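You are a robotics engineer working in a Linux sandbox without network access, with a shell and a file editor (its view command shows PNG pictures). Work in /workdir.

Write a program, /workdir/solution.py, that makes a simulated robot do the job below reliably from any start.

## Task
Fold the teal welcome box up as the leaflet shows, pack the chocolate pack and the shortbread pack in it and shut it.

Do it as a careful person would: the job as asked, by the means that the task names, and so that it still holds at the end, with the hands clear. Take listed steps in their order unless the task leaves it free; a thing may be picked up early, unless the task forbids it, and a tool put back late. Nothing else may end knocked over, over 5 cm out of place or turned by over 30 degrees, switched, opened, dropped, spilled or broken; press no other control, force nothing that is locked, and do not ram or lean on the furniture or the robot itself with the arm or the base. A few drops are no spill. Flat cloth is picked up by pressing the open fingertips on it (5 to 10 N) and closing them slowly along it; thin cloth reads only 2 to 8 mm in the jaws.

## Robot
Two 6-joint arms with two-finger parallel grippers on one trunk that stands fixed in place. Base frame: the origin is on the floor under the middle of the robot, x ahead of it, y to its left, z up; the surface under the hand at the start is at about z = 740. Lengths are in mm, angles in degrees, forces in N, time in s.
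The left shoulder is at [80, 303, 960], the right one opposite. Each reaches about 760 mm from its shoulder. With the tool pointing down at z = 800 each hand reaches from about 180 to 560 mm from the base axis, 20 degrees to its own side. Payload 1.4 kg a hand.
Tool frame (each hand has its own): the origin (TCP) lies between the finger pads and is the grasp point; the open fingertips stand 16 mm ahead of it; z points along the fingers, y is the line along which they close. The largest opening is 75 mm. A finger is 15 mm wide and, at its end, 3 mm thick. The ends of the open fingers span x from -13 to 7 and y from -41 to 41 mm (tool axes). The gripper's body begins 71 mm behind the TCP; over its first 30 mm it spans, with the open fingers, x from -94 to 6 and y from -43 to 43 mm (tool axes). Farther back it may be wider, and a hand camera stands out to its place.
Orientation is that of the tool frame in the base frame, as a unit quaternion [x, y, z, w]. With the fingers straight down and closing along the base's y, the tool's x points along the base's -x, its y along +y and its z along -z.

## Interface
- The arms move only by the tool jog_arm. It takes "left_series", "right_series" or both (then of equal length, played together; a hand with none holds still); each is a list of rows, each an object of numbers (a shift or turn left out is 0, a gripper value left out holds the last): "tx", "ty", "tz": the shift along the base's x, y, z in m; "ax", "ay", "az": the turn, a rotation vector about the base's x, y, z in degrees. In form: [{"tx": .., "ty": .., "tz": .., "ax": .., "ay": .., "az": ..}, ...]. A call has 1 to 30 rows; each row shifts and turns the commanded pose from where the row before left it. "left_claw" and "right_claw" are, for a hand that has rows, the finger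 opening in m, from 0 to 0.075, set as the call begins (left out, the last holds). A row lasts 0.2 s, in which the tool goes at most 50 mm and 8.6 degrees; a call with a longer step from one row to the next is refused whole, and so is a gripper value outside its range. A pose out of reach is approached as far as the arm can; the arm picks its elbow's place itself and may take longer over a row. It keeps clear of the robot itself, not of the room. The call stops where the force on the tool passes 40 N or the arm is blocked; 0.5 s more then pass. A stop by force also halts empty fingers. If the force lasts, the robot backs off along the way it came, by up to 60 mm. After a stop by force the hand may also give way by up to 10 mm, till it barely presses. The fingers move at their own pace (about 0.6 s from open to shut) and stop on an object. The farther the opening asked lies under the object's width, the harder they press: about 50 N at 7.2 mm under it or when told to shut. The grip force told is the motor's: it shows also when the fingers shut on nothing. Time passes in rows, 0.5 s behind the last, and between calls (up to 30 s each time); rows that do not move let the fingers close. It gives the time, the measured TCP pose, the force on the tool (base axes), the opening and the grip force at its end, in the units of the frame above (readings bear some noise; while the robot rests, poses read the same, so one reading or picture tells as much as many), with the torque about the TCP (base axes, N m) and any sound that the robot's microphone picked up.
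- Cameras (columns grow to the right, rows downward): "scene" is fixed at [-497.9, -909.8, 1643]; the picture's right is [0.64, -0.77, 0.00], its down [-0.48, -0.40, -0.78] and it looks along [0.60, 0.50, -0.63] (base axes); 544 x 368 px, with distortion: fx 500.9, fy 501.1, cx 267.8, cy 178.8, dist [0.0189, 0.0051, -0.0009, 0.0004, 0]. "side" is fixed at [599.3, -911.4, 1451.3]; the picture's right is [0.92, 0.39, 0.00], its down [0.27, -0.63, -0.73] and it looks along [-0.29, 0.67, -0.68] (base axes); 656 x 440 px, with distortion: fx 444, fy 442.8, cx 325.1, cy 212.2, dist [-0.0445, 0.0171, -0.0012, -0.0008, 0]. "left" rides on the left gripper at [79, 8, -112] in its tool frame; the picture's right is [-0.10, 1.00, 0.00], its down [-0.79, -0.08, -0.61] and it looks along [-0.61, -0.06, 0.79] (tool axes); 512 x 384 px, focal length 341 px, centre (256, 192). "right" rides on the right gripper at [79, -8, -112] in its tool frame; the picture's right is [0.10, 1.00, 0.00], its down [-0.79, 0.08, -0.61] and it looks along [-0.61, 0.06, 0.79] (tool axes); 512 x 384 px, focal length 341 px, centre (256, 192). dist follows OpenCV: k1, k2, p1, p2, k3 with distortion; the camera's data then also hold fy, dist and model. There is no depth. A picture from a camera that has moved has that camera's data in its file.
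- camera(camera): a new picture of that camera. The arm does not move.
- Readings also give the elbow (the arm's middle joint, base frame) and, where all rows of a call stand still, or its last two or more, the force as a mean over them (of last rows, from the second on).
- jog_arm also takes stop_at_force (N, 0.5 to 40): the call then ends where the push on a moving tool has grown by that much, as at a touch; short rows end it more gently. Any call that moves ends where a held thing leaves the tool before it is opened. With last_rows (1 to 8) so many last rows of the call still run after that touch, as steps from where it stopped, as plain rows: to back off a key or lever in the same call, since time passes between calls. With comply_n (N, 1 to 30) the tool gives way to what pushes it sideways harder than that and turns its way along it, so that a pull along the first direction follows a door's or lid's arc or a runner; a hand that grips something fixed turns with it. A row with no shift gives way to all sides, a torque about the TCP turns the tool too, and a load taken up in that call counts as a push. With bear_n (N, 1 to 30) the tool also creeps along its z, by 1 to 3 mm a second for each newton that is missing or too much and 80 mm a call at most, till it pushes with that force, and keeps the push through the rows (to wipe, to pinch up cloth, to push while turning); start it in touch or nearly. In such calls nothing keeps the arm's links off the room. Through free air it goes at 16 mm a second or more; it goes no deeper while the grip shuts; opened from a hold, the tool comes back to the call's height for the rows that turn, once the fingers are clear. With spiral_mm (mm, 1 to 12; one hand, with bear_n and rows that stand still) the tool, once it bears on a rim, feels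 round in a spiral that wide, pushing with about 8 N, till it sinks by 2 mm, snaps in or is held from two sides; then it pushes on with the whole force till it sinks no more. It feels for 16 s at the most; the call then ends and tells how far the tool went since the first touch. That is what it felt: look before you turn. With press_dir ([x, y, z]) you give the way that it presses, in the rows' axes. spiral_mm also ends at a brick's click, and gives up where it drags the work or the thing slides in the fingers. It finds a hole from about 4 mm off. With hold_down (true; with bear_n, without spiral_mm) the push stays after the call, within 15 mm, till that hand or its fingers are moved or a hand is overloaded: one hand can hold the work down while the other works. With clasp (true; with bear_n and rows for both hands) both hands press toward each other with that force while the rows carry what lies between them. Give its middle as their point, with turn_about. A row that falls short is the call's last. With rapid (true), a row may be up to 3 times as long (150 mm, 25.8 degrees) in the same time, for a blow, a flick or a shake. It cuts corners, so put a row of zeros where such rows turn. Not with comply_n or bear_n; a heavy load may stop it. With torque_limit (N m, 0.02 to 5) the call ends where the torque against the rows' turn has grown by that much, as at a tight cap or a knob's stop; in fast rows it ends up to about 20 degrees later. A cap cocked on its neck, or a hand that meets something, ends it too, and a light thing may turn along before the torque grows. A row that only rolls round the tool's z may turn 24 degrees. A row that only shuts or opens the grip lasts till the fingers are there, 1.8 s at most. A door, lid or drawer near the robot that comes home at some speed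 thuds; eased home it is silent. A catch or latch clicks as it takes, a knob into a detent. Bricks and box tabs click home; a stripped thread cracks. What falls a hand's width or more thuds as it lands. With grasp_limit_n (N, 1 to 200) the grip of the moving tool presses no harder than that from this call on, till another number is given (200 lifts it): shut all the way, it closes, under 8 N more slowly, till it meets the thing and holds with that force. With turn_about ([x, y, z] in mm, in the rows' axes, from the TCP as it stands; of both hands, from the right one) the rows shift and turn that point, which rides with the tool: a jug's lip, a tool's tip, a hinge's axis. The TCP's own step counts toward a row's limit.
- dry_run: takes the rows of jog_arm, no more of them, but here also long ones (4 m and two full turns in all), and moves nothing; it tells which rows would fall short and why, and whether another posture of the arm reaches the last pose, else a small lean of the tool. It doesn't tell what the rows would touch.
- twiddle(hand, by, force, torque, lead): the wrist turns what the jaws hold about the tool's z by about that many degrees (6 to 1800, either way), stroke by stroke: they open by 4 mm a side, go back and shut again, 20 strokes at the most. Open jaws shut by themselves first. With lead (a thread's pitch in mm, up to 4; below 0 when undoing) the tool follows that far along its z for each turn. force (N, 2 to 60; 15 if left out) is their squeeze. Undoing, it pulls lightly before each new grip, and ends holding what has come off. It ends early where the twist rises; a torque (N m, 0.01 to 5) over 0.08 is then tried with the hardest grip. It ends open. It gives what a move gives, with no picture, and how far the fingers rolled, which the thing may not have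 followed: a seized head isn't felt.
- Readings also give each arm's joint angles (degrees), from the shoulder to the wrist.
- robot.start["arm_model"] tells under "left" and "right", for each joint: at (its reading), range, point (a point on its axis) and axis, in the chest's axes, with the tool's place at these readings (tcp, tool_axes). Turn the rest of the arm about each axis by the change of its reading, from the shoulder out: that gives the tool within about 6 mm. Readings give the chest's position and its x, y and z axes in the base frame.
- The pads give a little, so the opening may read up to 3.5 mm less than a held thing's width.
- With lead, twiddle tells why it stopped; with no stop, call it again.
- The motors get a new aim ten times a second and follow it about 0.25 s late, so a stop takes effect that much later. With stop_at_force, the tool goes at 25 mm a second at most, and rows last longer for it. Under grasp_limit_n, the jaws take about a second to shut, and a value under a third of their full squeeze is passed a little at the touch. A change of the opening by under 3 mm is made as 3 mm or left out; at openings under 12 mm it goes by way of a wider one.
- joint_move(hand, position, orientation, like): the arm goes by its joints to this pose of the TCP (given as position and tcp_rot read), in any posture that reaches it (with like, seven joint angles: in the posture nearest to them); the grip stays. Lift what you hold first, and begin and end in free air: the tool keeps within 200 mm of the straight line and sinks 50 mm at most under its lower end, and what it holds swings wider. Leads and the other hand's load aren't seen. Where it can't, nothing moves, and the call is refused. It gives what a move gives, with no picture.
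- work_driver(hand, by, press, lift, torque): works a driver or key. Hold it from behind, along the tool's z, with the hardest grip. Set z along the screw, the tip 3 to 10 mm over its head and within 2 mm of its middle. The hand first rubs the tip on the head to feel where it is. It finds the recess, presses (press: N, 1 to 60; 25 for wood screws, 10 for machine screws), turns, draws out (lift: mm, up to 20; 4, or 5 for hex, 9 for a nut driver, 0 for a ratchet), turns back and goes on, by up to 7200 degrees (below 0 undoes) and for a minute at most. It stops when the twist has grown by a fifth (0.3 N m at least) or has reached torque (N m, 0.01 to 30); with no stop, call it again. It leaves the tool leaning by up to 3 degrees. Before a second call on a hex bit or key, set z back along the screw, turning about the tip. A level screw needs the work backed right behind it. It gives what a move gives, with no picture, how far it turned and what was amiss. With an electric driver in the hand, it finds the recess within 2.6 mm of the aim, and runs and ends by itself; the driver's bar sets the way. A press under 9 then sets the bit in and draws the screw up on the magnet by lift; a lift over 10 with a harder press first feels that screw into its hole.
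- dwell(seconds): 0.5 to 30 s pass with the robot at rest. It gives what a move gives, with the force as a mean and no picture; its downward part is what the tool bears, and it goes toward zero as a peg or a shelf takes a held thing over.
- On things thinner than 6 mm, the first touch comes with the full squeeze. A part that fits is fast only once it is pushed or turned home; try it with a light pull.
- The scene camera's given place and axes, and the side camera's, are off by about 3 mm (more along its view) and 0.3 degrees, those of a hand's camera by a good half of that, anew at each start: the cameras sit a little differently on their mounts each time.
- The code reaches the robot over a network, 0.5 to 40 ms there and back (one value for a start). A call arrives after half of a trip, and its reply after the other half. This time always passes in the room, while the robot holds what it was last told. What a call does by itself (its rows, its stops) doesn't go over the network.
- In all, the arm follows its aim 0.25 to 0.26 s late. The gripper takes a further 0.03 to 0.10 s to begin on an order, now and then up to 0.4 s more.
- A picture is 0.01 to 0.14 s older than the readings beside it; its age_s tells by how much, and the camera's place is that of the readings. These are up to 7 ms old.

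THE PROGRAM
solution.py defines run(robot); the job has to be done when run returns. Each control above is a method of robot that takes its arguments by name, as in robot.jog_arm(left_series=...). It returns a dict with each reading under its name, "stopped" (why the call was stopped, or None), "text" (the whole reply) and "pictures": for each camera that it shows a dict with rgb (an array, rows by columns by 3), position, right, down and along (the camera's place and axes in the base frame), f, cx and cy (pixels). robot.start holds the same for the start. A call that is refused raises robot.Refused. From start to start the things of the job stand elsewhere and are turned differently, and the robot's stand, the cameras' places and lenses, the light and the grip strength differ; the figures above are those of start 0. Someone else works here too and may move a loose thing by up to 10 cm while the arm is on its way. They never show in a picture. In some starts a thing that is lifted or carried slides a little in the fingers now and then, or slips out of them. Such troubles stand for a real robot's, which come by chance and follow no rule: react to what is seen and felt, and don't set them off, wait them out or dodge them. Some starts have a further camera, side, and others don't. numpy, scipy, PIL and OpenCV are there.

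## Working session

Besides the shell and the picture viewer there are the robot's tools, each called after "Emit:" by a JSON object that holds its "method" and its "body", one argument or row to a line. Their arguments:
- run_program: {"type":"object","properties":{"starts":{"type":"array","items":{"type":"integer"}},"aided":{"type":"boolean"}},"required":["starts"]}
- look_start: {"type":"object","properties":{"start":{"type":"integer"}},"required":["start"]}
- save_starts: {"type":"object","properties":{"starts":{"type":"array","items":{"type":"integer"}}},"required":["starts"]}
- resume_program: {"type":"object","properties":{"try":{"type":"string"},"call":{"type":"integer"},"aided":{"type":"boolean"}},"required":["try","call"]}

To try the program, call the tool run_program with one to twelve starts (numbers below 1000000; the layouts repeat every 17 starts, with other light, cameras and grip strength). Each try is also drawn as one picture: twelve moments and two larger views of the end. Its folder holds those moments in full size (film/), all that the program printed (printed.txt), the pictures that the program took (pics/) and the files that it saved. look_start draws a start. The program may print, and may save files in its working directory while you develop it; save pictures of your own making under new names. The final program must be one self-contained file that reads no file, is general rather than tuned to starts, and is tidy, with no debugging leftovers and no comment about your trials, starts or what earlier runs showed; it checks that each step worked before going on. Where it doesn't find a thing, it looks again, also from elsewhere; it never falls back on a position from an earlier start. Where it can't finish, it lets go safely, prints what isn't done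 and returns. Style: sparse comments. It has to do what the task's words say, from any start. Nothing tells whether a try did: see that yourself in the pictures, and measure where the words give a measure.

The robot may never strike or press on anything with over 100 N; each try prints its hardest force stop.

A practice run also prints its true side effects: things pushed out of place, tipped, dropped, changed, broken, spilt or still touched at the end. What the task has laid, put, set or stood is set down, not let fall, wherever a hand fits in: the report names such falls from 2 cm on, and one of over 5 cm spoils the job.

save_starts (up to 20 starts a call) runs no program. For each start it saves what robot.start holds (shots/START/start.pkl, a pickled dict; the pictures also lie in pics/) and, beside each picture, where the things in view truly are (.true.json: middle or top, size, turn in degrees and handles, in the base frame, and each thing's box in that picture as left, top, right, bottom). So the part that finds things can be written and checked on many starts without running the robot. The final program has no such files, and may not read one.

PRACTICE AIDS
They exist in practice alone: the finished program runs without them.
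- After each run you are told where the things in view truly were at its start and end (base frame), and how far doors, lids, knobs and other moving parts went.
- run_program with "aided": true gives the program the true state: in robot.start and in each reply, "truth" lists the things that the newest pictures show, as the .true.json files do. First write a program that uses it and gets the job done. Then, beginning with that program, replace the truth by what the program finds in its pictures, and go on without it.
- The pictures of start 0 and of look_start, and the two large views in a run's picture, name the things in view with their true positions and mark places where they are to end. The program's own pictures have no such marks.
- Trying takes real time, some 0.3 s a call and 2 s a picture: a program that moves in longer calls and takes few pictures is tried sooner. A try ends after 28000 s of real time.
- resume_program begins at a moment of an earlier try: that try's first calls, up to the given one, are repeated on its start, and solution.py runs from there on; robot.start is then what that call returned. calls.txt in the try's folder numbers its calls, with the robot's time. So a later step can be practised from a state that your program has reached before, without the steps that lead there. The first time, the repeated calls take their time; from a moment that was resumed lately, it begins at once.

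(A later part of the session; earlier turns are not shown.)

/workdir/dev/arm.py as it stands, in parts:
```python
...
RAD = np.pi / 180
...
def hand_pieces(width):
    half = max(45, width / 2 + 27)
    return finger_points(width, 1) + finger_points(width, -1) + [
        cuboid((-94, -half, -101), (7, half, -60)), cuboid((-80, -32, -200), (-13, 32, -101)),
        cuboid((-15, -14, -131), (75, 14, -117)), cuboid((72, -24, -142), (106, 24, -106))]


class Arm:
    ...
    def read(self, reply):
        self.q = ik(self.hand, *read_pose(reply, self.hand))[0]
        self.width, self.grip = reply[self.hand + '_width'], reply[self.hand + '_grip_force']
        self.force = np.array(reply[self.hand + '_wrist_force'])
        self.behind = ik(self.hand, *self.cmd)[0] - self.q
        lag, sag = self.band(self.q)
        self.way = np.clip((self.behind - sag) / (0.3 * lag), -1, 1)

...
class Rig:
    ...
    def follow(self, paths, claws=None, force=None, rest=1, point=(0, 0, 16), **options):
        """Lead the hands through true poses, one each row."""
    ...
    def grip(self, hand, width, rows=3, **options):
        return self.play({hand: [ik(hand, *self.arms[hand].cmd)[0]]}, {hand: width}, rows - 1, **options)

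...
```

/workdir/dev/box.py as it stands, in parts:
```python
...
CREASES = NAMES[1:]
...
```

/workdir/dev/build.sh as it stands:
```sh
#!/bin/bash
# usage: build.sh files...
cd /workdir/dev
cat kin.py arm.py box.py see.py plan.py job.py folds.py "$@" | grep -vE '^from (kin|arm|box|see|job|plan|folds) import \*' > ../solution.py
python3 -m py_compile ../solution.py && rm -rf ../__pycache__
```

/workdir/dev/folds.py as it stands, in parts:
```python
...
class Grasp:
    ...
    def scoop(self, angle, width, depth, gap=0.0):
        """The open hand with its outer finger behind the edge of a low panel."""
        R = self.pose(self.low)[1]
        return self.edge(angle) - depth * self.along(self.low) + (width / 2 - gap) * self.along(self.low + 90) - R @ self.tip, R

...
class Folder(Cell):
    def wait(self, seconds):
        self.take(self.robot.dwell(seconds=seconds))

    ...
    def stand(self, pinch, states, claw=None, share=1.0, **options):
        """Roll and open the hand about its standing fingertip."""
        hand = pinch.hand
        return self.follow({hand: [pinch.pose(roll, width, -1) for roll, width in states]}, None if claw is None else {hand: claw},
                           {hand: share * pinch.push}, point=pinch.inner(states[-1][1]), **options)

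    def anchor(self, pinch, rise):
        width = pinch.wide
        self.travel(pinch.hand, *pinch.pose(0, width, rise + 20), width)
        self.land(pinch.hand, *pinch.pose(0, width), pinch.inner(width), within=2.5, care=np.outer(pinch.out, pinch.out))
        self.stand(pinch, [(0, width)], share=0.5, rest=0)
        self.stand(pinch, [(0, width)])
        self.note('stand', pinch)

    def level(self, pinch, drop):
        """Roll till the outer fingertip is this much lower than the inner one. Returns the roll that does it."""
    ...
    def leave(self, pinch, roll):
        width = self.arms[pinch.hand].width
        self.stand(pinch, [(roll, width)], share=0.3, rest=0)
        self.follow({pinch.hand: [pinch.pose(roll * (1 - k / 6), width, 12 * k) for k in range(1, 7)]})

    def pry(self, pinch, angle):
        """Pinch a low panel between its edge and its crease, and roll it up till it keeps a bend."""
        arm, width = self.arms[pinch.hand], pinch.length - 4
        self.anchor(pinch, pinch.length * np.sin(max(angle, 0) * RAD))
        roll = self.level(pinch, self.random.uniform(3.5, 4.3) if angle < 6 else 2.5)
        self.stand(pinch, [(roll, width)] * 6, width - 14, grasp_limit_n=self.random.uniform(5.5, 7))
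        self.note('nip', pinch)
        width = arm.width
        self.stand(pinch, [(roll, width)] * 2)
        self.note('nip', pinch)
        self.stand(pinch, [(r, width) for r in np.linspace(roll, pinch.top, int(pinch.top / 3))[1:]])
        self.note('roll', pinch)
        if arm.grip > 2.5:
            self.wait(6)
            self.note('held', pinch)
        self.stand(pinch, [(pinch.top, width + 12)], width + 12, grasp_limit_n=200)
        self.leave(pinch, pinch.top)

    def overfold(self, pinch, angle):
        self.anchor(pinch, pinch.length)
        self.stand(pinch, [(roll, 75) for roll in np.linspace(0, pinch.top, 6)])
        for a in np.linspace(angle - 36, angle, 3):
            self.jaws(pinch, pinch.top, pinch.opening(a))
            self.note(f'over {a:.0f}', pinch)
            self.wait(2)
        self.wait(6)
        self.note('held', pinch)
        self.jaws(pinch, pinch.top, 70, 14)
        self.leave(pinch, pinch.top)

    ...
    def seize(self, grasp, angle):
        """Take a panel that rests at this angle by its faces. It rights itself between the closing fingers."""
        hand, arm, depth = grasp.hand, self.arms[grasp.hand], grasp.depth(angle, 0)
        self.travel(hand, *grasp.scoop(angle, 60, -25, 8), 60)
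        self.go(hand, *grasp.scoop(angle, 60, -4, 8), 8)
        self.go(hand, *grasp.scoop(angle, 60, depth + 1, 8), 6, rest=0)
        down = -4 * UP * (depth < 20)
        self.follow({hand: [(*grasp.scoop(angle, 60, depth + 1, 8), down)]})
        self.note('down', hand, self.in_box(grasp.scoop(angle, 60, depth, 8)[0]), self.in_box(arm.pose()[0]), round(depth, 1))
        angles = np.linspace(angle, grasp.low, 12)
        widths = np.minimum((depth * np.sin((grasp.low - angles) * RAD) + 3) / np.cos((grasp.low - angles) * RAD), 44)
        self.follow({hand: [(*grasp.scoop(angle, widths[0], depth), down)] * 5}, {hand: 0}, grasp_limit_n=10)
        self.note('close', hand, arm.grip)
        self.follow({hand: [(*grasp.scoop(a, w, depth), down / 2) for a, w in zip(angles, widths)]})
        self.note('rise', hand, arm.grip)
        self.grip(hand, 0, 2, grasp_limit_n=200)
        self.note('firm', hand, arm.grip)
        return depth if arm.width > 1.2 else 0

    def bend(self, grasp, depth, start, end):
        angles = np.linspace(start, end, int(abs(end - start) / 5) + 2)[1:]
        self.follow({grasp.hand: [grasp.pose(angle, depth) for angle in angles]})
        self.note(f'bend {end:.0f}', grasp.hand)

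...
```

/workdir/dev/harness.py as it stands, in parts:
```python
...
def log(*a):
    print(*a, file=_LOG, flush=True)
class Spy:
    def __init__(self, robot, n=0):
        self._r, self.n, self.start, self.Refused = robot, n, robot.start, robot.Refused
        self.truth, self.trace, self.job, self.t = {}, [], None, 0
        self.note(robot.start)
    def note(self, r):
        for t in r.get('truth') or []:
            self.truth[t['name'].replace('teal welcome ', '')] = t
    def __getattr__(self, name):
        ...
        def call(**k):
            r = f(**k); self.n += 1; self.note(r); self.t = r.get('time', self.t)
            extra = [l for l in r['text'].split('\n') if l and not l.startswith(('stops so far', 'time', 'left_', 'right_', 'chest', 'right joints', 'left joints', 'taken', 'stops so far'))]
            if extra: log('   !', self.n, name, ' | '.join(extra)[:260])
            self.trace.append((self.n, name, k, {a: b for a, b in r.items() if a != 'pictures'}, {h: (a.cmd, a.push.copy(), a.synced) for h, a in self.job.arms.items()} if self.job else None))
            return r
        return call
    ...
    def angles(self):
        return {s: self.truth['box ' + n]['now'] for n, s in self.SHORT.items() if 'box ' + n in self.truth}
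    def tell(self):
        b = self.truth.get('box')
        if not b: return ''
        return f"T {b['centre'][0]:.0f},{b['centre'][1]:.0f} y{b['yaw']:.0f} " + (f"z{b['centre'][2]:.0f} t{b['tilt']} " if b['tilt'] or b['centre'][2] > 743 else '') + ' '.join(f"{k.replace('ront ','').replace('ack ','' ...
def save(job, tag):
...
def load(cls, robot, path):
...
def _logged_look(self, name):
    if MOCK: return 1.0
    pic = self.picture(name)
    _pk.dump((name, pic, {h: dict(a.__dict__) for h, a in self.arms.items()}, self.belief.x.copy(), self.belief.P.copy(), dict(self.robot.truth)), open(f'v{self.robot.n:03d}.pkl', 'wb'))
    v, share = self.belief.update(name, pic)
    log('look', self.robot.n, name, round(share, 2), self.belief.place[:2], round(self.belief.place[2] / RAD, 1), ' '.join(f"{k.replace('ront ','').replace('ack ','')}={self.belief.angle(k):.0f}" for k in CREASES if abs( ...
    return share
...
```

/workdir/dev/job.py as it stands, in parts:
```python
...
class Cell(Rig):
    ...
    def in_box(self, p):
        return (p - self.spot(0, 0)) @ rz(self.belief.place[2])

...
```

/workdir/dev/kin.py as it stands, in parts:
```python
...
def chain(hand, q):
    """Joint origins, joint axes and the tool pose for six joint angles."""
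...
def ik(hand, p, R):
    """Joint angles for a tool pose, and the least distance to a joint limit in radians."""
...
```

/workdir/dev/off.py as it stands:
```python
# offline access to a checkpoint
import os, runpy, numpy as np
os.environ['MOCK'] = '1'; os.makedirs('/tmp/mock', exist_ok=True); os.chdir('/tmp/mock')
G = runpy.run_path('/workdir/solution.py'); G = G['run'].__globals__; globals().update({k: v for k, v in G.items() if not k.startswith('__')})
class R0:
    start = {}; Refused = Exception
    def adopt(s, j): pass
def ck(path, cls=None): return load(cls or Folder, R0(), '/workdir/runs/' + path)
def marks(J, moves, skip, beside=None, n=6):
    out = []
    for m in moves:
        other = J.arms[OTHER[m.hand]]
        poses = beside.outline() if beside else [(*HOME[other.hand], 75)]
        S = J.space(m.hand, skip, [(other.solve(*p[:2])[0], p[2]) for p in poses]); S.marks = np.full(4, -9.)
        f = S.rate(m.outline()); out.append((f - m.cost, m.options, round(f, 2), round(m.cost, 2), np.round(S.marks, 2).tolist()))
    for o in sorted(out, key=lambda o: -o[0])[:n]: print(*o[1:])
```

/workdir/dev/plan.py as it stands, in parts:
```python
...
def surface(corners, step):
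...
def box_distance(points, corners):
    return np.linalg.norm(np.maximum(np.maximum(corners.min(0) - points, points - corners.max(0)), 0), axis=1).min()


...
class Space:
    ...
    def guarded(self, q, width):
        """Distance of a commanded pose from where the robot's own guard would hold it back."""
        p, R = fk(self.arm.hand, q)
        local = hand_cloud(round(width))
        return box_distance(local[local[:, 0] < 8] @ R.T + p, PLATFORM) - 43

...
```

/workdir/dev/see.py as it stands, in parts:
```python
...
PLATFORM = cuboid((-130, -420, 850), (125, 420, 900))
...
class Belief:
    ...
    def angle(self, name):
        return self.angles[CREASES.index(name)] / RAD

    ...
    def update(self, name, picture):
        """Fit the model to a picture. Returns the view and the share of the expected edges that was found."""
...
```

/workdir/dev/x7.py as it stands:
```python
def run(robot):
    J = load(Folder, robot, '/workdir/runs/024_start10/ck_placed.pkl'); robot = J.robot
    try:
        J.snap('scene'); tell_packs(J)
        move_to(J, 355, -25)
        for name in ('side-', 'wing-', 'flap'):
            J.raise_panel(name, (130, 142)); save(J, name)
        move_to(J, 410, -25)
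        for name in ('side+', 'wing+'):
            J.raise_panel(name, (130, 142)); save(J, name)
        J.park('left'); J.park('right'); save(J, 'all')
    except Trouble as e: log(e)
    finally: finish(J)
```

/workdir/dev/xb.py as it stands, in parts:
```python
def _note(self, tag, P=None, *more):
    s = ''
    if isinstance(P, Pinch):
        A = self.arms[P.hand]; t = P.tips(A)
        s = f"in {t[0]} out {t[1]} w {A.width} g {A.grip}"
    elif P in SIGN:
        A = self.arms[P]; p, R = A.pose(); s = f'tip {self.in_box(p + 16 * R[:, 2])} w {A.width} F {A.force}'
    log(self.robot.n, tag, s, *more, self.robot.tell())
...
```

```bash
cd /workdir/dev; grep -n "40 N" /workdir/runs/030_start10/log.txt | cut -c1-200; cat > o2.py <<'E'
exec(open('/workdir/dev/off.py').read())
import pickle, re
tr = pickle.load(open('/workdir/runs/030_start10/trace.pkl', 'rb'))
J = ck('030_start10/ck_wing-.pkl')
for n, name, k, r, st in tr:
    if name == 'jog_arm' and 'right_series' in k and 143 < n < 200:
        (p, R), _, _ = st['right']
        m = re.search(r'short by ([\d.]+) mm', r['text'])
        q = ik('right', p, R)[0]
        ds = [box_distance(surface(pc, 8) @ R.T + p, PLATFORM) for pc in hand_pieces(55)[-4:]]
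        o = chain('right', q)[0]
        print(n, m and m.group(1), p, np.round(ds), 'wrist', o[3], o[4], np.degrees(q)) if n < 160 or m is None and n<172 else None
E
python3 o2.py
```

```text
89:   ! 196 jog_arm right hand out of reach, approached as far as the arm can: row 1 (row 1: the arm would meet the robot's body; short by 11.0 mm and 2.0 degrees) | stopped in row 2 (right hand): the
144 None [ 329.2 -320.8  768.5] [148. 135.  78.  45.] wrist [ 263.7 -320.8 1003.8] [ 295.8 -324.1  937.2] [-5.8 11.5 60.7 -8.1  1.9  1.6]
145 None [ 328.2 -320.9  753.7] [147. 130.  78.  47.] wrist [ 262.8 -321.1  989. ] [ 294.9 -324.4  922.4] [ -5.9  15.5  61.6 -12.9   2.    1.3]
146 None [ 306.  -323.   747.1] [134. 127.  65.  31.] wrist [ 265.1 -321.3  987.9] [ 290.3 -323.9  918.4] [-5.9 16.2 61.1 -7.2  0.6  0.8]
147 20.0 [ 282.9 -325.1  739. ] [120. 120.  50.  17.] wrist [ 262.1 -321.   982.4] [ 281.5 -323.   911. ] [-5.9 17.3 62.  -4.7 -0.7  0.2]
149 None [ 300.5 -325.3  741.3] [133. 125.  62.  29.] wrist [ 264.5 -329.1  982.8] [ 287.9 -332.4  912.7] [-8.1 17.7 61.1 -7.5  3.6 -2.2]
150 None [ 301.2 -326.7  740.4] [133. 123.  62.  30.] wrist [ 264.2 -334.7  981.6] [ 287.5 -338.6  911.5] [-9.6 18.1 61.  -7.8  5.6 -2.9]
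151 None [ 301.7 -327.7  739.8] [133. 122.  63.  31.] wrist [ 264.  -338.6  980.6] [ 287.3 -343.   910.5] [-10.7  18.5  60.9  -8.1   7.   -3.4]
152 None [ 302.2 -328.6  739.2] [134. 122.  63.  31.] wrist [ 263.9 -342.   979.7] [ 287.1 -346.8  909.6] [-11.6  18.8  60.8  -8.3   8.2  -3.8]
153 20.0 [ 284.7 -318.4  734.8] [119. 112.  50.  19.] wrist [ 256.4 -330.3  976.9] [ 277.2 -333.6  906. ] [-8.8 18.4 63.1 -8.1  5.5  0.4]
155 23.0 [ 285.5 -310.4  735.7] [120. 112.  50.  20.] wrist [ 256.4 -329.8  977. ] [ 277.3 -332.9  906.1] [-8.6 18.4 63.2 -8.1  8.   0.6]
157 20.0 [ 315.6 -280.6  735.9] [150. 141.  83.  50.] wrist [ 304.7 -182.4  950. ] [ 307.1 -181.2  876.1] [ 25.7  33.8  45.5   8.7 -39.8  23. ]
160 None [ 314.5 -286.   740.7] [149. 141.  81.  47.] wrist [ 303.3 -187.1  954.1] [ 306.2 -185.7  880.2] [ 24.9  32.5  46.3   8.7 -40.   21.7]
161 None [ 326.4 -294.8  757.9] [156. 144.  86.  53.] wrist [ 305.8 -185.8  962. ] [ 310.4 -183.6  888.1] [ 24.9  31.   45.6   9.5 -45.4  20.5]
162 None [ 343.5 -315.5  846.4] [163. 177.  93.  60.] wrist [ 268.2 -320.2 1078.6] [ 303.  -323.5 1013.3] [-5.5 -3.8 52.6 13.   4.   0.6]
164 None [ 330.5 -312.7  776.4] [149. 140.  80.  46.] wrist [ 264.7 -317.5 1011.5] [ 296.9 -320.2  944.9] [-4.9  9.6 60.1 -5.5  2.9  2.5]
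165 None [ 330.8 -312.9  768.2] [150. 137.  80.  46.] wrist [ 265.1 -317.7 1003.3] [ 297.2 -320.4  936.7] [-4.9 11.8 60.4 -8.1  2.9  2.4]
166 None [ 329.9 -313.   753.4] [150. 131.  80.  48.] wrist [ 264.4 -317.9  988.6] [ 296.5 -320.7  922. ] [ -5.   15.8  61.3 -12.9   3.1   2.2]
167 None [ 307.  -315.4  746.5] [136. 128.  66.  33.] wrist [ 266.3 -318.   987.3] [ 291.4 -320.2  917.7] [-5.  16.5 60.9 -7.2  1.7  1.7]
170 None [ 300.8 -321.1  740.4] [133. 125.  63.  30.] wrist [ 265.6 -325.2  982.1] [ 288.9 -328.1  911.9] [-7.  18.  61.  -7.5  3.2 -1.1]
171 None [ 301.4 -322.5  739.6] [134. 124.  63.  31.] wrist [ 265.2 -330.8  980.8] [ 288.5 -334.3  910.7] [-8.5 18.4 61.  -7.9  5.2 -1.8]
```

```bash
cd /workdir/dev; python3 - <<'E'
s = open('folds.py').read()
a = s.index('    def pry(self, pinch, angle):'); b = s.index('    def overfold(')
s = s[:a] + '''    def nip(self, pinch, roll):
        """Close on the panel's edge, lightly: a hard squeeze would pop it off the fingertip."""
        arm, claw, squeeze = self.arms[pinch.hand], pinch.length + 3, []
        for _ in range(11):
            self.stand(pinch, [(roll, max(claw + 1, pinch.length - 6))], claw)
            squeeze.append(arm.grip)
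            if 4.5 < arm.grip < 8.5:
                break
            if arm.grip < 2.5:
                claw -= 3.1
            else:
                claw += (arm.grip - 6.5) / 4.4
                self.grip(pinch.hand, claw + 3.6, 1)
        self.note('nip', pinch, squeeze)

    def pry(self, pinch, angle):
        """Pinch a low panel between its edge and its crease, and roll it up till it keeps a bend."""
        arm = self.arms[pinch.hand]
        self.anchor(pinch, pinch.length * np.sin(max(angle, 0) * RAD))
        roll = self.level(pinch, self.random.uniform(3.5, 4.3) if angle < 6 else 2.5)
        self.nip(pinch, roll)
        width = arm.width
        self.stand(pinch, [(r, width) for r in np.linspace(roll, pinch.top, int(pinch.top / 3))[1:]])
        self.note('roll', pinch)
        if arm.grip > 2:
            self.wait(6)
        self.stand(pinch, [(pinch.top, width + 12)], width + 12)
        self.leave(pinch, pinch.top)

''' + s[b:]
s = s.replace("{hand: 0}, grasp_limit_n=10)", "{hand: 0}, grasp_limit_n=20)")
open('folds.py', 'w').write(s)
s = open('plan.py').read()
s = s.replace('''        return box_distance(local[local[:, 0] < 8] @ R.T + p, PLATFORM) - 43''', '''        return min(box_distance(local[local[:, 0] < 8] @ R.T + p, PLATFORM) - 43,
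                   box_distance(local[local[:, 0] >= 8] @ R.T + p, PLATFORM) - 29)''')
open('plan.py', 'w').write(s)
s = open('harness.py').read()
s = s.replace("if extra: log('   !', self.n, name, ' | '.join(extra)[:260])", """if extra:
                self.loud = getattr(self, 'loud', 0) + 1 if 'out of reach' in extra[0] else 0
                if self.loud < 4: log('   !', self.n, name, ' | '.join(extra).replace('out of reach, approached as far as the arm can', 'short')[:260])""")
s = s.replace("self.truth, self.trace, self.job, self.t = {}, [], None, 0", "self.truth, self.trace, self.job, self.t, self.loud, self.said = {}, [], None, 0, 0, {}")
s = s.replace("""' '.join(f"{k.replace('ront ','').replace('ack ','')}={v:.0f}" for k, v in self.angles().items() if abs(v) > .9)""", """self.news()
    def news(self):
        out = {k: v for k, v in self.angles().items() if abs(v - self.said.get(k, 0)) > 1.6}; self.said.update(out)
        return ' '.join(f"{k.replace('ront ','').replace('ack ','')}={v:.0f}" for k, v in out.items())""")
s = s.replace("""' '.join(f"{k.replace('ront ','').replace('ack ','')}={self.belief.angle(k):.0f}" for k in CREASES if abs(self.belief.angle(k)) > .9), '|', self.robot.tell())""", """'err', ' '.join(f"{k.replace('ront ','').replace('ack ','')}{self.belief.angle(k) - v:+.0f}" for k, v in self.robot.angles().items() if abs(self.belief.angle(k) - v) > 2.5), '|', self.robot.tell())""")
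open('harness.py', 'w').write(s)
E
./build.sh harness.py xb.py x7.py && python3 mock.py && grep "('\|no hand" /tmp/mock/log.txt | cut -c1-80 | tail -9
```

```text
mock calls 261 sim 312 real 31
91 wing-  ('right', 1, 12, 240, 44) 1 8 T 376,-20 y178 
127 wing-  ('right', 1, 0, 222, 80, 130) 1 T 376,-20 y178 
141 flap  ('right', 1, -12, 0, 44) 1 8 T 376,-20 y178 
176 flap  ('right', 1, 0, 40, 65, 142) 1 T 376,-20 y178 
189 drag  ('right', 106, 60, 25) T 376,-20 y178 
196 side+  ('right', -1, 35, 0, 44) 1 8 T 376,-20 y178 
232 side+  ('left', 1, -30, 0, 80, 130) 1 T 376,-20 y178 
246 wing+  ('right', -1, 12, 222, 28) 1 8 T 376,-20 y178 
281 wing+  ('right', -1, 0, 240, 65, 130) 0.18 T 376,-20 y178 
```

Emit:
{"method": "resume_program", "body": {
  "try": "024_start10",
  "call": 36,
  "aided": true
}}

```text
start 10: the program ran to its end; ended at 859 s after 493 calls; force stops 2, the hardest at 40 N; side effects: none; picture: runs/031_start10/film.png
truly, at the start (base frame, mm): teal welcome box middle [354.0, -43.0, 741.0], turned 177.0 degrees; chocolate pack middle [479.0, 314.0, 749.0], turned 81.0 degrees; teal welcome box inside top [354.0, -45.0, 743.0], turned 177.0 degrees; shortbread pack middle [265.0, 203.0, 750.0], turned 0.0 degrees; teal welcome box right side middle [238.0, -37.0, 741.0], turned to 0.0 degrees (shut 90.0, open 0.0); teal welcome box inner wall middle [363.0, 118.0, 741.0], turned to 0.0 degrees (shut 90.0, open 0.0); teal welcome box right front ear middle [244.0, 70.0, 741.0], turned to -0.0 degrees (shut 90.0, open 0.0); teal welcome box wall top middle [362.0, 91.0, 741.0], turned to -0.0 degrees (shut 90.0, open 0.0); teal welcome box right back ear middle [232.0, -142.0, 741.0], turned to 0.0 degrees (shut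 90.0, open 0.0); teal welcome box front wall middle [360.0, 63.0, 741.0], turned to -0.0 degrees (shut 90.0, open 0.0); teal welcome box back wall middle [348.0, -150.0, 741.0], turned to -0.0 degrees (shut 90.0, open 0.0); teal welcome box left side middle [470.0, -50.0, 741.0], turned to 0.0 degrees (shut 90.0, open 0.0); teal welcome box right lid wing middle [237.0, -248.0, 741.0], turned to 0.0 degrees (shut 90.0, open 0.0); teal welcome box left front ear middle [476.0, 57.0, 741.0], turned to -0.0 degrees (shut 90.0, open 0.0); teal welcome box left back ear middle [464.0, -155.0, 741.0], turned to 0.0 degrees (shut 90.0, open 0.0); teal welcome box lid middle [342.0, -250.0, 741.0], turned to 0.0 degrees (shut 90.0, open 0.0)
truly, at the end (base frame, mm): teal welcome box middle [483.0, -33.0, 741.0], turned 171.0 degrees; chocolate pack middle [479.0, 314.0, 749.0], turned 81.0 degrees; teal welcome box inside top [482.0, -35.0, 743.0], turned 171.0 degrees; shortbread pack middle [265.0, 204.0, 750.0], turned 1.0 degrees; teal welcome box lid flap middle [440.0, -316.0, 762.0], turned to 83.5 degrees (shut 90.0, open 0.0); teal welcome box right lid wing middle [361.0, -227.0, 760.0], turned to 75.7 degrees (shut 90.0, open 0.0); teal welcome box lid middle [452.0, -238.0, 742.0], turned to -0.0 degrees (shut 90.0, open 0.0); teal welcome box right back ear middle [370.0, -123.0, 765.0], turned to 0.5 degrees (shut 90.0, open 0.0); teal welcome box left lid wing middle [542.0, -255.0, 760.0], turned to 75.6 degrees (shut 90.0, open 0.0); teal welcome box back wall middle [467.0, -138.0, 742.0], turned to 0.0 degrees (shut 90.0, open 0.0); teal welcome box right front ear middle [402.0, 88.0, 765.0], turned to 0.3 degrees (shut 90.0, open 0.0); teal welcome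 box left back ear middle [561.0, -152.0, 766.0], turned to -0.6 degrees (shut 90.0, open 0.0); teal welcome box inner wall middle [506.0, 127.0, 742.0], turned to 0.0 degrees (shut 90.0, open 0.0); teal welcome box wall top middle [502.0, 100.0, 742.0], turned to 0.0 degrees (shut 90.0, open 0.0)
truly, parts that move: teal welcome box right side turns from 90 (shut) to 0 (open) degrees: 0 at the start, 0 to 127.9 on the way, 74.6 at the end; teal welcome box inner wall turns from 90 (shut) to 0 (open) degrees: 0 at the start, 0 to 0 on the way, 0 at the end; teal welcome box right front ear turns from 90 (shut) to 0 (open) degrees: -0 at the start, -0 to 0.7 on the way, 0.3 at the end; teal welcome box wall top turns from 90 (shut) to 0 (open) degrees: -0 at the start, -0 to -0 on the way, 0 at the end; teal welcome box right back ear turns from 90 (shut) to 0 (open) degrees: 0 at the start, 0 to 0.9 on the way, 0.5 at the end; teal welcome box front wall turns from 90 (shut) to 0 (open) degrees: -0 at the start, -0 to 0.7 on the way, 0.2 at the end; teal welcome box back wall turns from 90 (shut) to 0 (open) degrees: -0 at the start, -0.7 to 0.3 on the way, 0 at the end; teal welcome box left side turns from 90 (shut) to 0 (open) degrees: 0 at the start, 0 to 140.1 on the way, 81.6 at the end
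```

```bash
/workdir/dev/L 130 | grep -v 'stand in\|open tip\|level in\| held\|short tip\|bend [0-9][0-9] ' | head -90
```

```text
031_start10
look 62 right 0.92 [363.2 -24. ] 179.1 err  | T 
62 side-  ('right', 1, -25, 0, 44) 1 8 T 
78 nip in [ 1.4 -2. ] out [51.5 -3.8] w 47.1 g 7.0 [0.1, 11.5, 2.2, 1.7, 15.6, 7.0] T 
79 roll in [-7.5 -3.4] out [27.9 30.5] w 46.0 g 0.4 T side-=47
look 83 right 0.94 [360.5 -25.7] 178.4 err  | T side-=20
83 side-  ('right', 1, -30, 35, 80, 142) 1 T 
87 down tip [-112.9   32.4    7.4] w 58.7 F [ 2.7 -0.7 11.1] [-116.6   37.8   20.9] [-115.4   40.4   21. ] 16.6 T 
88 close tip [-119.2   30.8    5.7] w 32.6 F [-5.6 -1.3  6.2] 7.4 T 
89 rise tip [-84.5  33.5  34.9] w 2.6 F [ 8.7  1.5 -1.4] 27.9 T side-=74
90 firm tip [-84.4  33.4  34.9] w 2.4 F [7.2 1.1 0. ] 27.6 T 
91 bend 142 tip [-60.   31.5  22.4] w 2.6 F [1.8 0.7 7.9] T side-=139 fear-=-4 bear-=-4
look 96 right 0.92 [359.8 -22. ] 178.3 err  | T 
look 98 right 0.83 [360. -22.] 178.2 err side-+5 | T 
== checkpoint side- call 98 t 180.3
98 wing-  ('right', 1, 12, 240, 44) 1 8 T 
111 nip in [ 0.2 -1.7] out [41.6 -3.9] w 38.5 g 5.7 [0.1, 0.1, 5.7] T 
112 roll in [-9.6 -4.1] out [19.4 23.1] w 36.7 g 0.0 T 
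look 116 right 0.96 [356.  -21.3] 177.6 err side-+5 wing-+3 | T 
look 118 right 0.94 [356.9 -20.7] 177.4 err side-+4 | T 
118 wing-  ('right', 1, 12, 240, 44) 1 8 T 
133 nip in [-1.7 -1.2] out [45.3 -3.7] w 44.0 g 5.8 [2.5, 5.8] T 
134 roll in [-9.6 -3.6] out [23.4 27.3] w 42.2 g 0.0 T wing-=2
look 138 right 0.87 [355.  -20.8] 177.6 err side-+4 | T 
look 140 right 1.01 [355.1 -20.8] 177.6 err side-+4 | T 
140 wing-  ('right', 1, 12, 240, 44) 1 8 T 
151 nip in [-3.  -1.3] out [44.4 -3.5] w 44.4 g 5.4 [4.4, 5.4] T 
152 roll in [-9.9 -3.3] out [23.5 27.9] w 42.7 g 0.1 T 
look 156 right 0.89 [353.4 -21.1] 177.8 err side-+4 wing-+3 | T 
look 158 right 0.97 [354.2 -20.8] 177.6 err side-+3 | T 
158 wing-  ('right', 1, 12, 240, 44) 1 8 T 
179 nip in [-1.5 -1.1] out [43.9 -3.1] w 42.5 g 7.6 [0.7, 12.9, 2.7, 9.5, 3.0, 8.5, 7.6] T 
180 roll in [-8.6 -3.6] out [23.1 26.2] w 40.5 g 0.1 T wing-=8
look 184 right 0.85 [353.8 -20.2] 177.5 err side-+3 wing--4 | T 
look 186 right 0.95 [353.7 -20.4] 177.5 err side-+3 | T 
186 wing-  ('right', 1, 12, 240, 44) 1 8 T 
198 nip in [-4.2 -1.4] out [43.2 -3.3] w 44.4 g 5.9 [3.0, 5.9] T 
199 roll in [-10.8  -3. ] out [22.7 28.1] w 42.7 g 0.0 T wing-=10
look 203 right 0.84 [354.1 -19.9] 177.3 err side-+3 wing--5 | T 
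look 205 right 1.01 [353.9 -20.6] 177.3 err side-+3 | T 
205 wing-  ('right', 1, 12, 240, 44) 1 8 T 
214 nip in [-6.1 -1.1] out [41.3 -2.8] w 44.4 g 5.8 [4.2, 5.8] T 
215 roll in [-10.4  -3. ] out [22.9 28.3] w 42.7 g 0.1 T wing-=13
look 219 right 0.76 [352.1 -20.8] 177.5 err side-+3 wing--4 | T 
look 221 right 0.96 [352.3 -21.4] 177.6 err side-+3 | T 
221 wing-  ('right', 1, 0, 222, 80, 130) 1 T 
225 down tip [-102.5  229.     4.8] w 59.4 F [ 1.4 -0.4  9.1] [-107.   227.    20.1] [-105.4  228.9   20.5] 8.2 T 
226 close tip [-110.1  229.7    2.7] w 32.1 F [-7.  -1.4  4.8] 0.0 T 
227 rise tip [-88.  232.   29.5] w 5.3 F [11.   1.7 -2.1] 20.8 T wing-=58
228 firm tip [-85.  231.9  32.8] w 2.0 F [ 9.   0.9 -0.9] 57.8 T wing-=76
229 bend 130 tip [-65.  230.2  26. ] w 2.0 F [ 1.  -0.5  6.2] T wing-=129
look 234 right 0.96 [354.9 -14.8] 176.7 err side-+3 | T 
look 236 right 0.97 [355.8 -15.7] 176.9 err side-+3 | T 
== checkpoint wing- call 236 t 382.7
236 flap  ('right', 1, -12, 0, 44) 1 8 T 
257 nip in [ 5.4 -0.6] out [45.  -2.7] w 36.7 g 5.1 [0.2, 1.1, 0.1, 13.3, 2.8, 11.0, 2.8, 5.1] T 
258 roll in [0.3 0.8] out [26.6 27.3] w 34.3 g 10.0 T flap=49
look 263 right 0.93 [357.9 -17.5] 176.9 err side-+3 | T flap=25
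263 flap  ('right', 1, 0, 40, 65, 142) 1 T 
267 down tip [ 37.8 296.6  13. ] w 60.3 F [-2.6 -1.7 10. ] [ 34.  301.7  25. ] [ 37.7 303.4  27.4] 16.2 T 
268 close tip [ 38.2 308.    7.2] w 32.1 F [-3.6  3.2  4.1] 0.1 T 
269 rise tip [ 36.5 290.8  27. ] w 2.2 F [ 4.1 -5.7 -2.3] 28.4 T flap=62
270 firm tip [ 36.5 290.7  27. ] w 2.2 F [ 5.7 -5.7 -1. ] 28.4 T 
271 bend 142 tip [ 33.  263.8  19.3] w 2.2 F [-3.8 -3.9  4.2] T flap=141
look 276 right 0.92 [364.8 -20.6] 175.6 err side-+3 | T 
look 278 right 0.91 [362.8 -21.1] 176.1 err side-+3 flap+3 | T 
== checkpoint flap call 278 t 454.2
279 drag  ('left', -106, 120, 25) T 
look 287 left 0.93 [397.6 -27.1] 173.6 err side-+3 flap+3 | T 
288 drag  ('right', 106, 150, -10) T 
look 295 right 0.9 [409.3 -24.8] 177.2 err side-+3 flap+3 | T 
296 side+  ('right', -1, 35, 0, 44) 1 8 T 
316 nip in [4.9 0.4] out [53.2 -2.2] w 45.3 g 5.9 [2.4, 4.1, 2.5, 2.4, 4.2, 5.9] T 
317 roll in [ 1.2 -1.6] out [33.9 31.6] w 43.6 g 0.1 T 
look 321 right 1.01 [405.8 -22.6] 178.0 err side-+3 flap+3 | T 
321 side+  ('right', -1, 35, 0, 44) 0.98 8 T 
344 nip in [ 8.7 -0.2] out [51.2 -2.7] w 39.6 g 5.6 [0.1, 0.3, 2.6, 3.4, 1.8, 1.8, 8.7, 5.6] T 
345 roll in [ 5.9 -1.3] out [34.2 28.1] w 37.8 g 0.1 T 
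look 349 right 0.98 [405.  -23.5] 178.2 err side-+3 flap+3 | T 
349 side+  ('right', -1, 35, -35, 44) 1 8 T 
365 nip in [ 4.8 -0.2] out [52.5 -2.6] w 44.7 g 7.9 [0.0, 2.2, 2.4, 8.8, 7.9] T 
366 roll in [ 1.7 -1. ] out [35.2 32.5] w 44.4 g 6.7 T side+=48
look 371 right 1.0 [401.3 -23.5] 178.3 err side-+3 flap+3 | T side+=24
371 side+  ('right', -1, 30, 0, 80, 130) 1 T 
375 down tip [116.2  -7.8   9.5] w 60.5 F [-1.1  2.   4.9] [114.7   2.8  21.3] [118.5   0.3  23.1] 20 T 
376 close tip [119.8  -6.    7.8] w 36.5 F [ 5.8  4.7 -4.5] 0.1 T 
377 rise tip [99.7 -9.7 36.3] w 0.0 F [-6.5 -3.2  1.1] 1.6 T 
378 firm tip [100.3  -9.2  35.9] w 0.0 F [-6.1 -3.9  1.8] 2.5 T 
look 381 right 0.96 [419.  -26.4] 175.9 err side-+3 flap+3 | T 
381 side+  ('right', -1, 30, 0, 72, 130) 1 T 
```

```bash
cd /workdir/dev; ./L 130 | grep -v 'stand in\|open tip\|level in\| held\|short tip\|bend [0-9][0-9] \|^look\|firm\|down tip' | tail -n +62 | head -40;  python3 - <<'E'
s = open('folds.py').read()
s = s.replace('''        arm, claw, squeeze = self.arms[pinch.hand], pinch.length + 3, []
        for _ in range(11):
            self.stand(pinch, [(roll, max(claw + 1, pinch.length - 6))], claw)
''', '''        arm, claw, squeeze = self.arms[pinch.hand], pinch.length - 5, []
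        for width in (claw + 8, claw + 4, claw):
            self.stand(pinch, [(roll, claw + 8)], width, share=0.35, rest=0)
            squeeze.append(arm.grip)
        for _ in range(11):
            self.stand(pinch, [(roll, pinch.length + 3)], claw)
''')
s = s.replace('''        width = arm.width
        self.stand(pinch, [(r, width) for r in np.linspace(roll, pinch.top, int(pinch.top / 3))[1:]])
        self.note('roll', pinch)
        if arm.grip > 2:
            self.wait(6)
        self.stand(pinch, [(pinch.top, width + 12)], width + 12)
''', '''        width = pinch.length + 3
        for rolls in np.array_split(np.linspace(roll, pinch.top, int(pinch.top / 3))[1:], 4):
            self.stand(pinch, [(r, width) for r in rolls], rest=0)
            self.note(f' roll {rolls[-1]:.0f}', None, arm.width, arm.grip)
        if arm.grip > 2:
            self.wait(6)
        self.stand(pinch, [(pinch.top, width + 12)], arm.width + 12)
''')
a = s.index("        angles = np.linspace(angle, grasp.low, 12)"); b = s.index("        return depth if arm.width > 1.2 else 0")
s = s[:a] + '''        angles = np.linspace(angle, grasp.low, 7)
        widths = np.minimum((depth * np.sin((grasp.low - angles) * RAD) + 3) / np.cos((grasp.low - angles) * RAD), 44)
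        claw, trace = 60, []
        for a, width, ahead in zip(np.r_[angle, angles], np.r_[widths[0], widths], np.r_[widths[:-1], 0, 0]):
            claw = max(min(ahead - 1, claw - 3.1), 0)
            self.follow({hand: [(*grasp.scoop(a, width, depth), down * (a < angles[3]))]}, {hand: claw}, rest=0)
            trace.append(f'{arm.width:.0f}/{arm.grip:.0f}')
        self.note('shut', hand, *trace)
''' + s[b:]
open('folds.py', 'w').write(s)
s = open('xb.py').read()
s = s.replace("s = f'tip {self.in_box(p + 16 * R[:, 2])} w {A.width} F {A.force}'", "s = f'tip {self.in_box(p + 16 * R[:, 2])} w {A.width}'")
open('xb.py', 'w').write(s)
E
./build.sh harness.py xb.py x7.py && python3 mock.py
```

```text
404 side+  ('right', -1, 45, 0, 65, 130) 0.96 T 
409 close tip [118.6  -6.5  15.4] w 33.0 F [2.  0.2 5.3] 0.0 T 
410 rise tip [103.1 -11.7  36.1] w 2.4 F [-2.4  0.9 -6.7] 19.7 T z743 t1 side+=62
412 bend 130 tip [ 62.9 -10.6  29.8] w 2.0 F [-9.4 -0.2  4.4] T side+=127
== checkpoint side+ call 419 t 684.7
419 wing+  ('right', -1, 12, 222, 28) 1 8 T 
435 nip in [ 6.  -1.1] out [43.  -3.1] w 34.1 g 6.8 [0.1, 1.4, 0.1, 1.8, 15.5, 6.8] T 
436 roll in [ 6.  -1.4] out [36.4 16.5] w 32.3 g 0.0 T 
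442 wing+  ('right', -1, 12, 222, 28) 1 8 T 
461 nip in [ 4.  -0.9] out [43.2 -2.8] w 36.3 g 6.3 [2.3, 0.0, 2.8, 10.1, 2.3, 11.1, 6.3] T 
462 roll in [ 3.6 -1.4] out [36.  17.4] w 34.5 g 0.0 T wing+=4
468 wing+  ('right', -1, 25, 205, 36) 1 8 T 
   ! 479 jog_arm stopped in row 2 (right hand): the force on the tool passed its limit at 40 N (the readings are from after the st
484 nip in [ 1.8 -1.1] out [43.2 -3.6] w 38.5 g 6.3 [0.1, 0.0, 3.8, 6.3] T 
485 roll in [ 1.3 -1.4] out [33.1 23.4] w 37.2 g 2.4 T wing+=43
492 wing+  ('right', -1, 30, 205, 72, 130) 0.46 T 
497 close tip [122.8 203.1   6. ] w 32.1 F [-2.4 -4.3 17.9] 0.1 T 
498 rise tip [104.6 203.4  24.8] w 0.0 F [-5.7  2.4 -0.7] 5.7 T 
502 wing+  ('right', -1, 30, 205, 65, 130) 0.32 T 
507 close tip [118.9 200.    8.9] w 30.8 F [-2.5 -1.2 14.4] 0.1 T 
508 rise tip [106.  204.9  23.6] w 0.0 F [-0.7  2.8 -6.8] 0.1 T wing+=14
512 wing+  ('right', -1, 45, 205, 65, 130) 0.33 T 
517 close tip [118.7 205.    7.1] w 15.4 F [ 0.2 -1.9  8.6] 3.7 T wing+=12
518 rise tip [103.7 202.5  31.8] w 3.7 F [-2.3  1.9 -5.1] 18.1 T z743 t1 wing+=50
520 bend 130 tip [ 58.3 198.   30.6] w 1.8 F [-7.9  3.6  3.5] T wing+=128
== checkpoint wing+ call 527 t 851.0
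== checkpoint all call 529 t 858.6
mock calls 316 sim 303 real 32
```

Emit:
{"method": "resume_program", "body": {
  "try": "024_start10",
  "call": 36,
  "aided": true
}}

```text
start 10: the program ran to its end; ended at 517 s after 350 calls; force stops 0; side effects: none; picture: runs/032_start10/film.png
truly, at the start (base frame, mm): teal welcome box middle [354.0, -43.0, 741.0], turned 177.0 degrees; chocolate pack middle [479.0, 314.0, 749.0], turned 81.0 degrees; teal welcome box inside top [354.0, -45.0, 743.0], turned 177.0 degrees; shortbread pack middle [265.0, 203.0, 750.0], turned 0.0 degrees; teal welcome box right side middle [238.0, -37.0, 741.0], turned to 0.0 degrees (shut 90.0, open 0.0); teal welcome box inner wall middle [363.0, 118.0, 741.0], turned to 0.0 degrees (shut 90.0, open 0.0); teal welcome box right front ear middle [244.0, 70.0, 741.0], turned to -0.0 degrees (shut 90.0, open 0.0); teal welcome box wall top middle [362.0, 91.0, 741.0], turned to -0.0 degrees (shut 90.0, open 0.0); teal welcome box right back ear middle [232.0, -142.0, 741.0], turned to 0.0 degrees (shut 90.0, open 0.0); teal welcome box front wall middle [360.0, 63.0, 741.0], turned to -0.0 degrees (shut 90.0, open 0.0); teal welcome box back wall middle [348.0, -150.0, 741.0], turned to -0.0 degrees (shut 90.0, open 0.0); teal welcome box left side middle [470.0, -50.0, 741.0], turned to 0.0 degrees (shut 90.0, open 0.0); teal welcome box right lid wing middle [237.0, -248.0, 741.0], turned to 0.0 degrees (shut 90.0, open 0.0); teal welcome box left front ear middle [476.0, 57.0, 741.0], turned to -0.0 degrees (shut 90.0, open 0.0); teal welcome box left back ear middle [464.0, -155.0, 741.0], turned to 0.0 degrees (shut 90.0, open 0.0); teal welcome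 box lid middle [342.0, -250.0, 741.0], turned to 0.0 degrees (shut 90.0, open 0.0)
truly, at the end (base frame, mm): teal welcome box middle [323.0, -9.0, 742.0], turned 165.0 degrees; chocolate pack middle [479.0, 314.0, 749.0], turned 81.0 degrees; teal welcome box inside top [323.0, -11.0, 743.0], turned 165.0 degrees; shortbread pack middle [264.0, 214.0, 750.0], turned 7.0 degrees; teal welcome box lid flap middle [246.0, -303.0, 742.0], turned to 0.2 degrees (shut 90.0, open 0.0); teal welcome box lid middle [271.0, -210.0, 741.0], turned to 0.0 degrees (shut 90.0, open 0.0); teal welcome box left lid wing middle [372.0, -240.0, 742.0], turned to 0.2 degrees (shut 90.0, open 0.0); teal welcome box right lid wing middle [167.0, -186.0, 742.0], turned to 0.3 degrees (shut 90.0, open 0.0); teal welcome box left back ear middle [388.0, -136.0, 766.0], turned to -0.8 degrees (shut 90.0, open 0.0); teal welcome box back wall middle [296.0, -112.0, 742.0], turned to -0.0 degrees (shut 90.0, open 0.0); teal welcome box right back ear middle [184.0, -82.0, 742.0], turned to 0.4 degrees (shut 90.0, open 0.0); teal welcome box left side middle [415.0, -33.0, 766.0], turned to 82.8 degrees (shut 90.0, open 0.0); teal welcome box right side middle [211.0, 20.0, 742.0], turned to 0.4 degrees (shut 90.0, open 0.0); teal welcome box inner wall middle [364.0, 147.0, 742.0], turned to 0.0 degrees (shut 90.0, open 0.0); teal welcome box right front ear middle [238.0, 124.0, 742.0], turned to 0.4 degrees (shut 90.0, open 0.0); teal welcome box wall top middle [357.0, 120.0, 742.0], turned to -0.0 degrees (shut 90.0, open 0.0)
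truly, parts that move: teal welcome box right side turns from 90 (shut) to 0 (open) degrees: 0 at the start, 0 to 0.5 on the way, 0.4 at the end; teal welcome box inner wall turns from 90 (shut) to 0 (open) degrees: 0 at the start, 0 to 0.1 on the way, 0 at the end; teal welcome box right front ear turns from 90 (shut) to 0 (open) degrees: -0 at the start, -0 to 0.6 on the way, 0.4 at the end; teal welcome box wall top turns from 90 (shut) to 0 (open) degrees: -0 at the start, -0 to 0.2 on the way, -0 at the end; teal welcome box right back ear turns from 90 (shut) to 0 (open) degrees: 0 at the start, 0 to 0.6 on the way, 0.4 at the end; teal welcome box front wall turns from 90 (shut) to 0 (open) degrees: -0 at the start, -0.2 to 0.6 on the way, 0 at the end; teal welcome box back wall turns from 90 (shut) to 0 (open) degrees: -0 at the start, -1.2 to 0.2 on the way, -0 at the end; teal welcome box left side turns from 90 (shut) to 0 (open) degrees: 0 at the start, 0 to 140.7 on the way, 82.8 at the end
```

```bash
/workdir/dev/L 130 | grep -v 'stand in\|open tip\|level in\| held\|short tip\|bend \|^look\|down tip' | sed 's/ in \[[^]]*\] out \[[^]]*\]//' | head -90
```

```text
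032_start10
37 drag  ('right', 106, 60, -10) T 
46 side-  ('right', 1, -12, 35, 44) 0.92 8 T 
63 nip w 41.8 g 6.8 [0.0, 0.4, 0.8, 1.0, 13.9, 1.7, 12.0, 6.8] T 
64  roll 11  40.3 0.1 T 
65  roll 22  40.0 0.1 T 
66  roll 33  39.8 0.0 T 
67  roll 44  39.8 0.1 T 
71 side-  ('right', 1, -12, 35, 44) 1 8 T 
88 nip w 44.2 g 6.1 [0.1, 1.2, 3.4, 4.0, 6.1] T 
89  roll 10  44.2 5.9 T side-=14
90  roll 21  42.9 0.0 T side-=0
91  roll 33  42.7 0.1 T 
92  roll 44  42.7 0.0 T 
96 side-  ('right', 1, -12, 35, 44) 1 8 T 
108 nip w 45.3 g 5.8 [0.0, 1.7, 6.0, 5.8] T 
109  roll 10  45.3 5.7 T side-=14
110  roll 22  45.1 3.6 T side-=25
111  roll 33  44.4 19.4 T side-=36
112  roll 44  42.9 10.3 T side-=46
117 side-  ('right', 1, -30, 0, 80, 142) 1 T 
131 shut tip [-95.5  -4.   33. ] w 5.9 34/2 25/5 18/5 14/9 10/15 7/17 6/13 6/12 T side-=65
== checkpoint side- call 139 t 222.2
139 wing-  ('right', 1, 12, 240, 44) 1 8 T 
151 nip w 37.0 g 6.8 [0.0, 0.1, 6.2, 6.8] T 
152  roll 11  35.6 0.0 T 
153  roll 22  35.4 0.0 T 
154  roll 33  35.2 0.0 T 
155  roll 44  35.2 0.1 T 
161 wing-  ('right', 1, 12, 240, 44) 1 8 T 
182 nip w 34.8 g 6.1 [0.1, 9.0, 1.6, 1.6, 13.4, 2.7, 10.3, 2.8, 6.1] T 
183  roll 11  33.4 0.1 T 
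184  roll 22  33.2 0.0 T 
185  roll 33  33.0 0.1 T 
186  roll 44  33.2 0.0 T 
192 wing-  ('right', 1, 12, 240, 44) 1 8 T 
204 nip w 37.2 g 6.4 [0.1, 2.2, 6.8, 6.4] T 
205  roll 11  37.2 6.4 T wing-=14
206  roll 22  35.4 0.1 T wing-=0
207  roll 33  35.2 0.0 T 
208  roll 44  35.2 0.1 T 
214 wing-  ('right', 1, 12, 240, 44) 1 8 T 
228 nip w 36.3 g 5.2 [3.6, 2.2, 3.9, 4.3, 5.2] T 
229  roll 11  35.0 0.0 T 
230  roll 22  34.5 0.1 T 
231  roll 33  34.5 0.1 T 
232  roll 44  34.5 0.0 T 
238 wing-  ('right', 1, 12, 240, 44) 1 8 T 
252 nip w 36.3 g 5.8 [4.2, 2.5, 4.0, 3.9, 5.8] T 
253  roll 11  35.0 0.0 T 
254  roll 22  34.8 0.1 T 
255  roll 33  34.5 0.2 T 
256  roll 44  34.5 0.0 T 
262 wing-  ('right', 1, 12, 240, 44) 1 8 T 
276 nip w 36.3 g 5.2 [0.0, 1.5, 5.1, 5.2] T 
277  roll 11  35.0 0.0 T 
278  roll 22  34.8 0.0 T 
279  roll 33  34.8 0.2 T 
280  roll 44  34.8 0.1 T 
286 wing-  ('right', 1, 12, 240, 44) 1 8 T 
302 nip w 36.5 g 6.0 [0.0, 10.2, 2.9, 3.1, 6.0] T 
303  roll 11  35.2 0.0 T 
304  roll 22  35.0 0.0 T 
305  roll 33  34.8 0.0 T 
306  roll 44  34.8 0.1 T 
312 wing-  ('right', 1, 12, 240, 44) 1 8 T 
328 nip w 36.3 g 6.3 [1.0, 5.4, 3.5, 3.3, 6.3] T 
329  roll 11  34.8 0.0 T 
330  roll 22  34.5 0.1 T 
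331  roll 33  34.3 0.0 T 
332  roll 44  34.5 0.1 T 
338 wing-  ('right', 1, 12, 240, 44) 1 8 T 
350 nip w 37.0 g 6.2 [0.1, 0.1, 5.7, 6.2] T 
351  roll 10  37.2 6.4 T wing-=11
352  roll 22  35.2 0.1 T wing-=0
353  roll 33  35.2 0.0 T 
354  roll 44  35.2 0.1 T 
360 wing-  ('right', 1, 12, 240, 36) 1 8 T 
376 nip w 36.3 g 6.2 [1.4, 0.0, 4.0, 4.1, 6.2] T 
377  roll 6  36.3 6.9 T wing-=10
378  roll 18  34.8 0.0 T wing-=0
379  roll 29  34.5 0.1 T 
380  roll 36  34.5 0.0 T 
the wing- does not stay up
```

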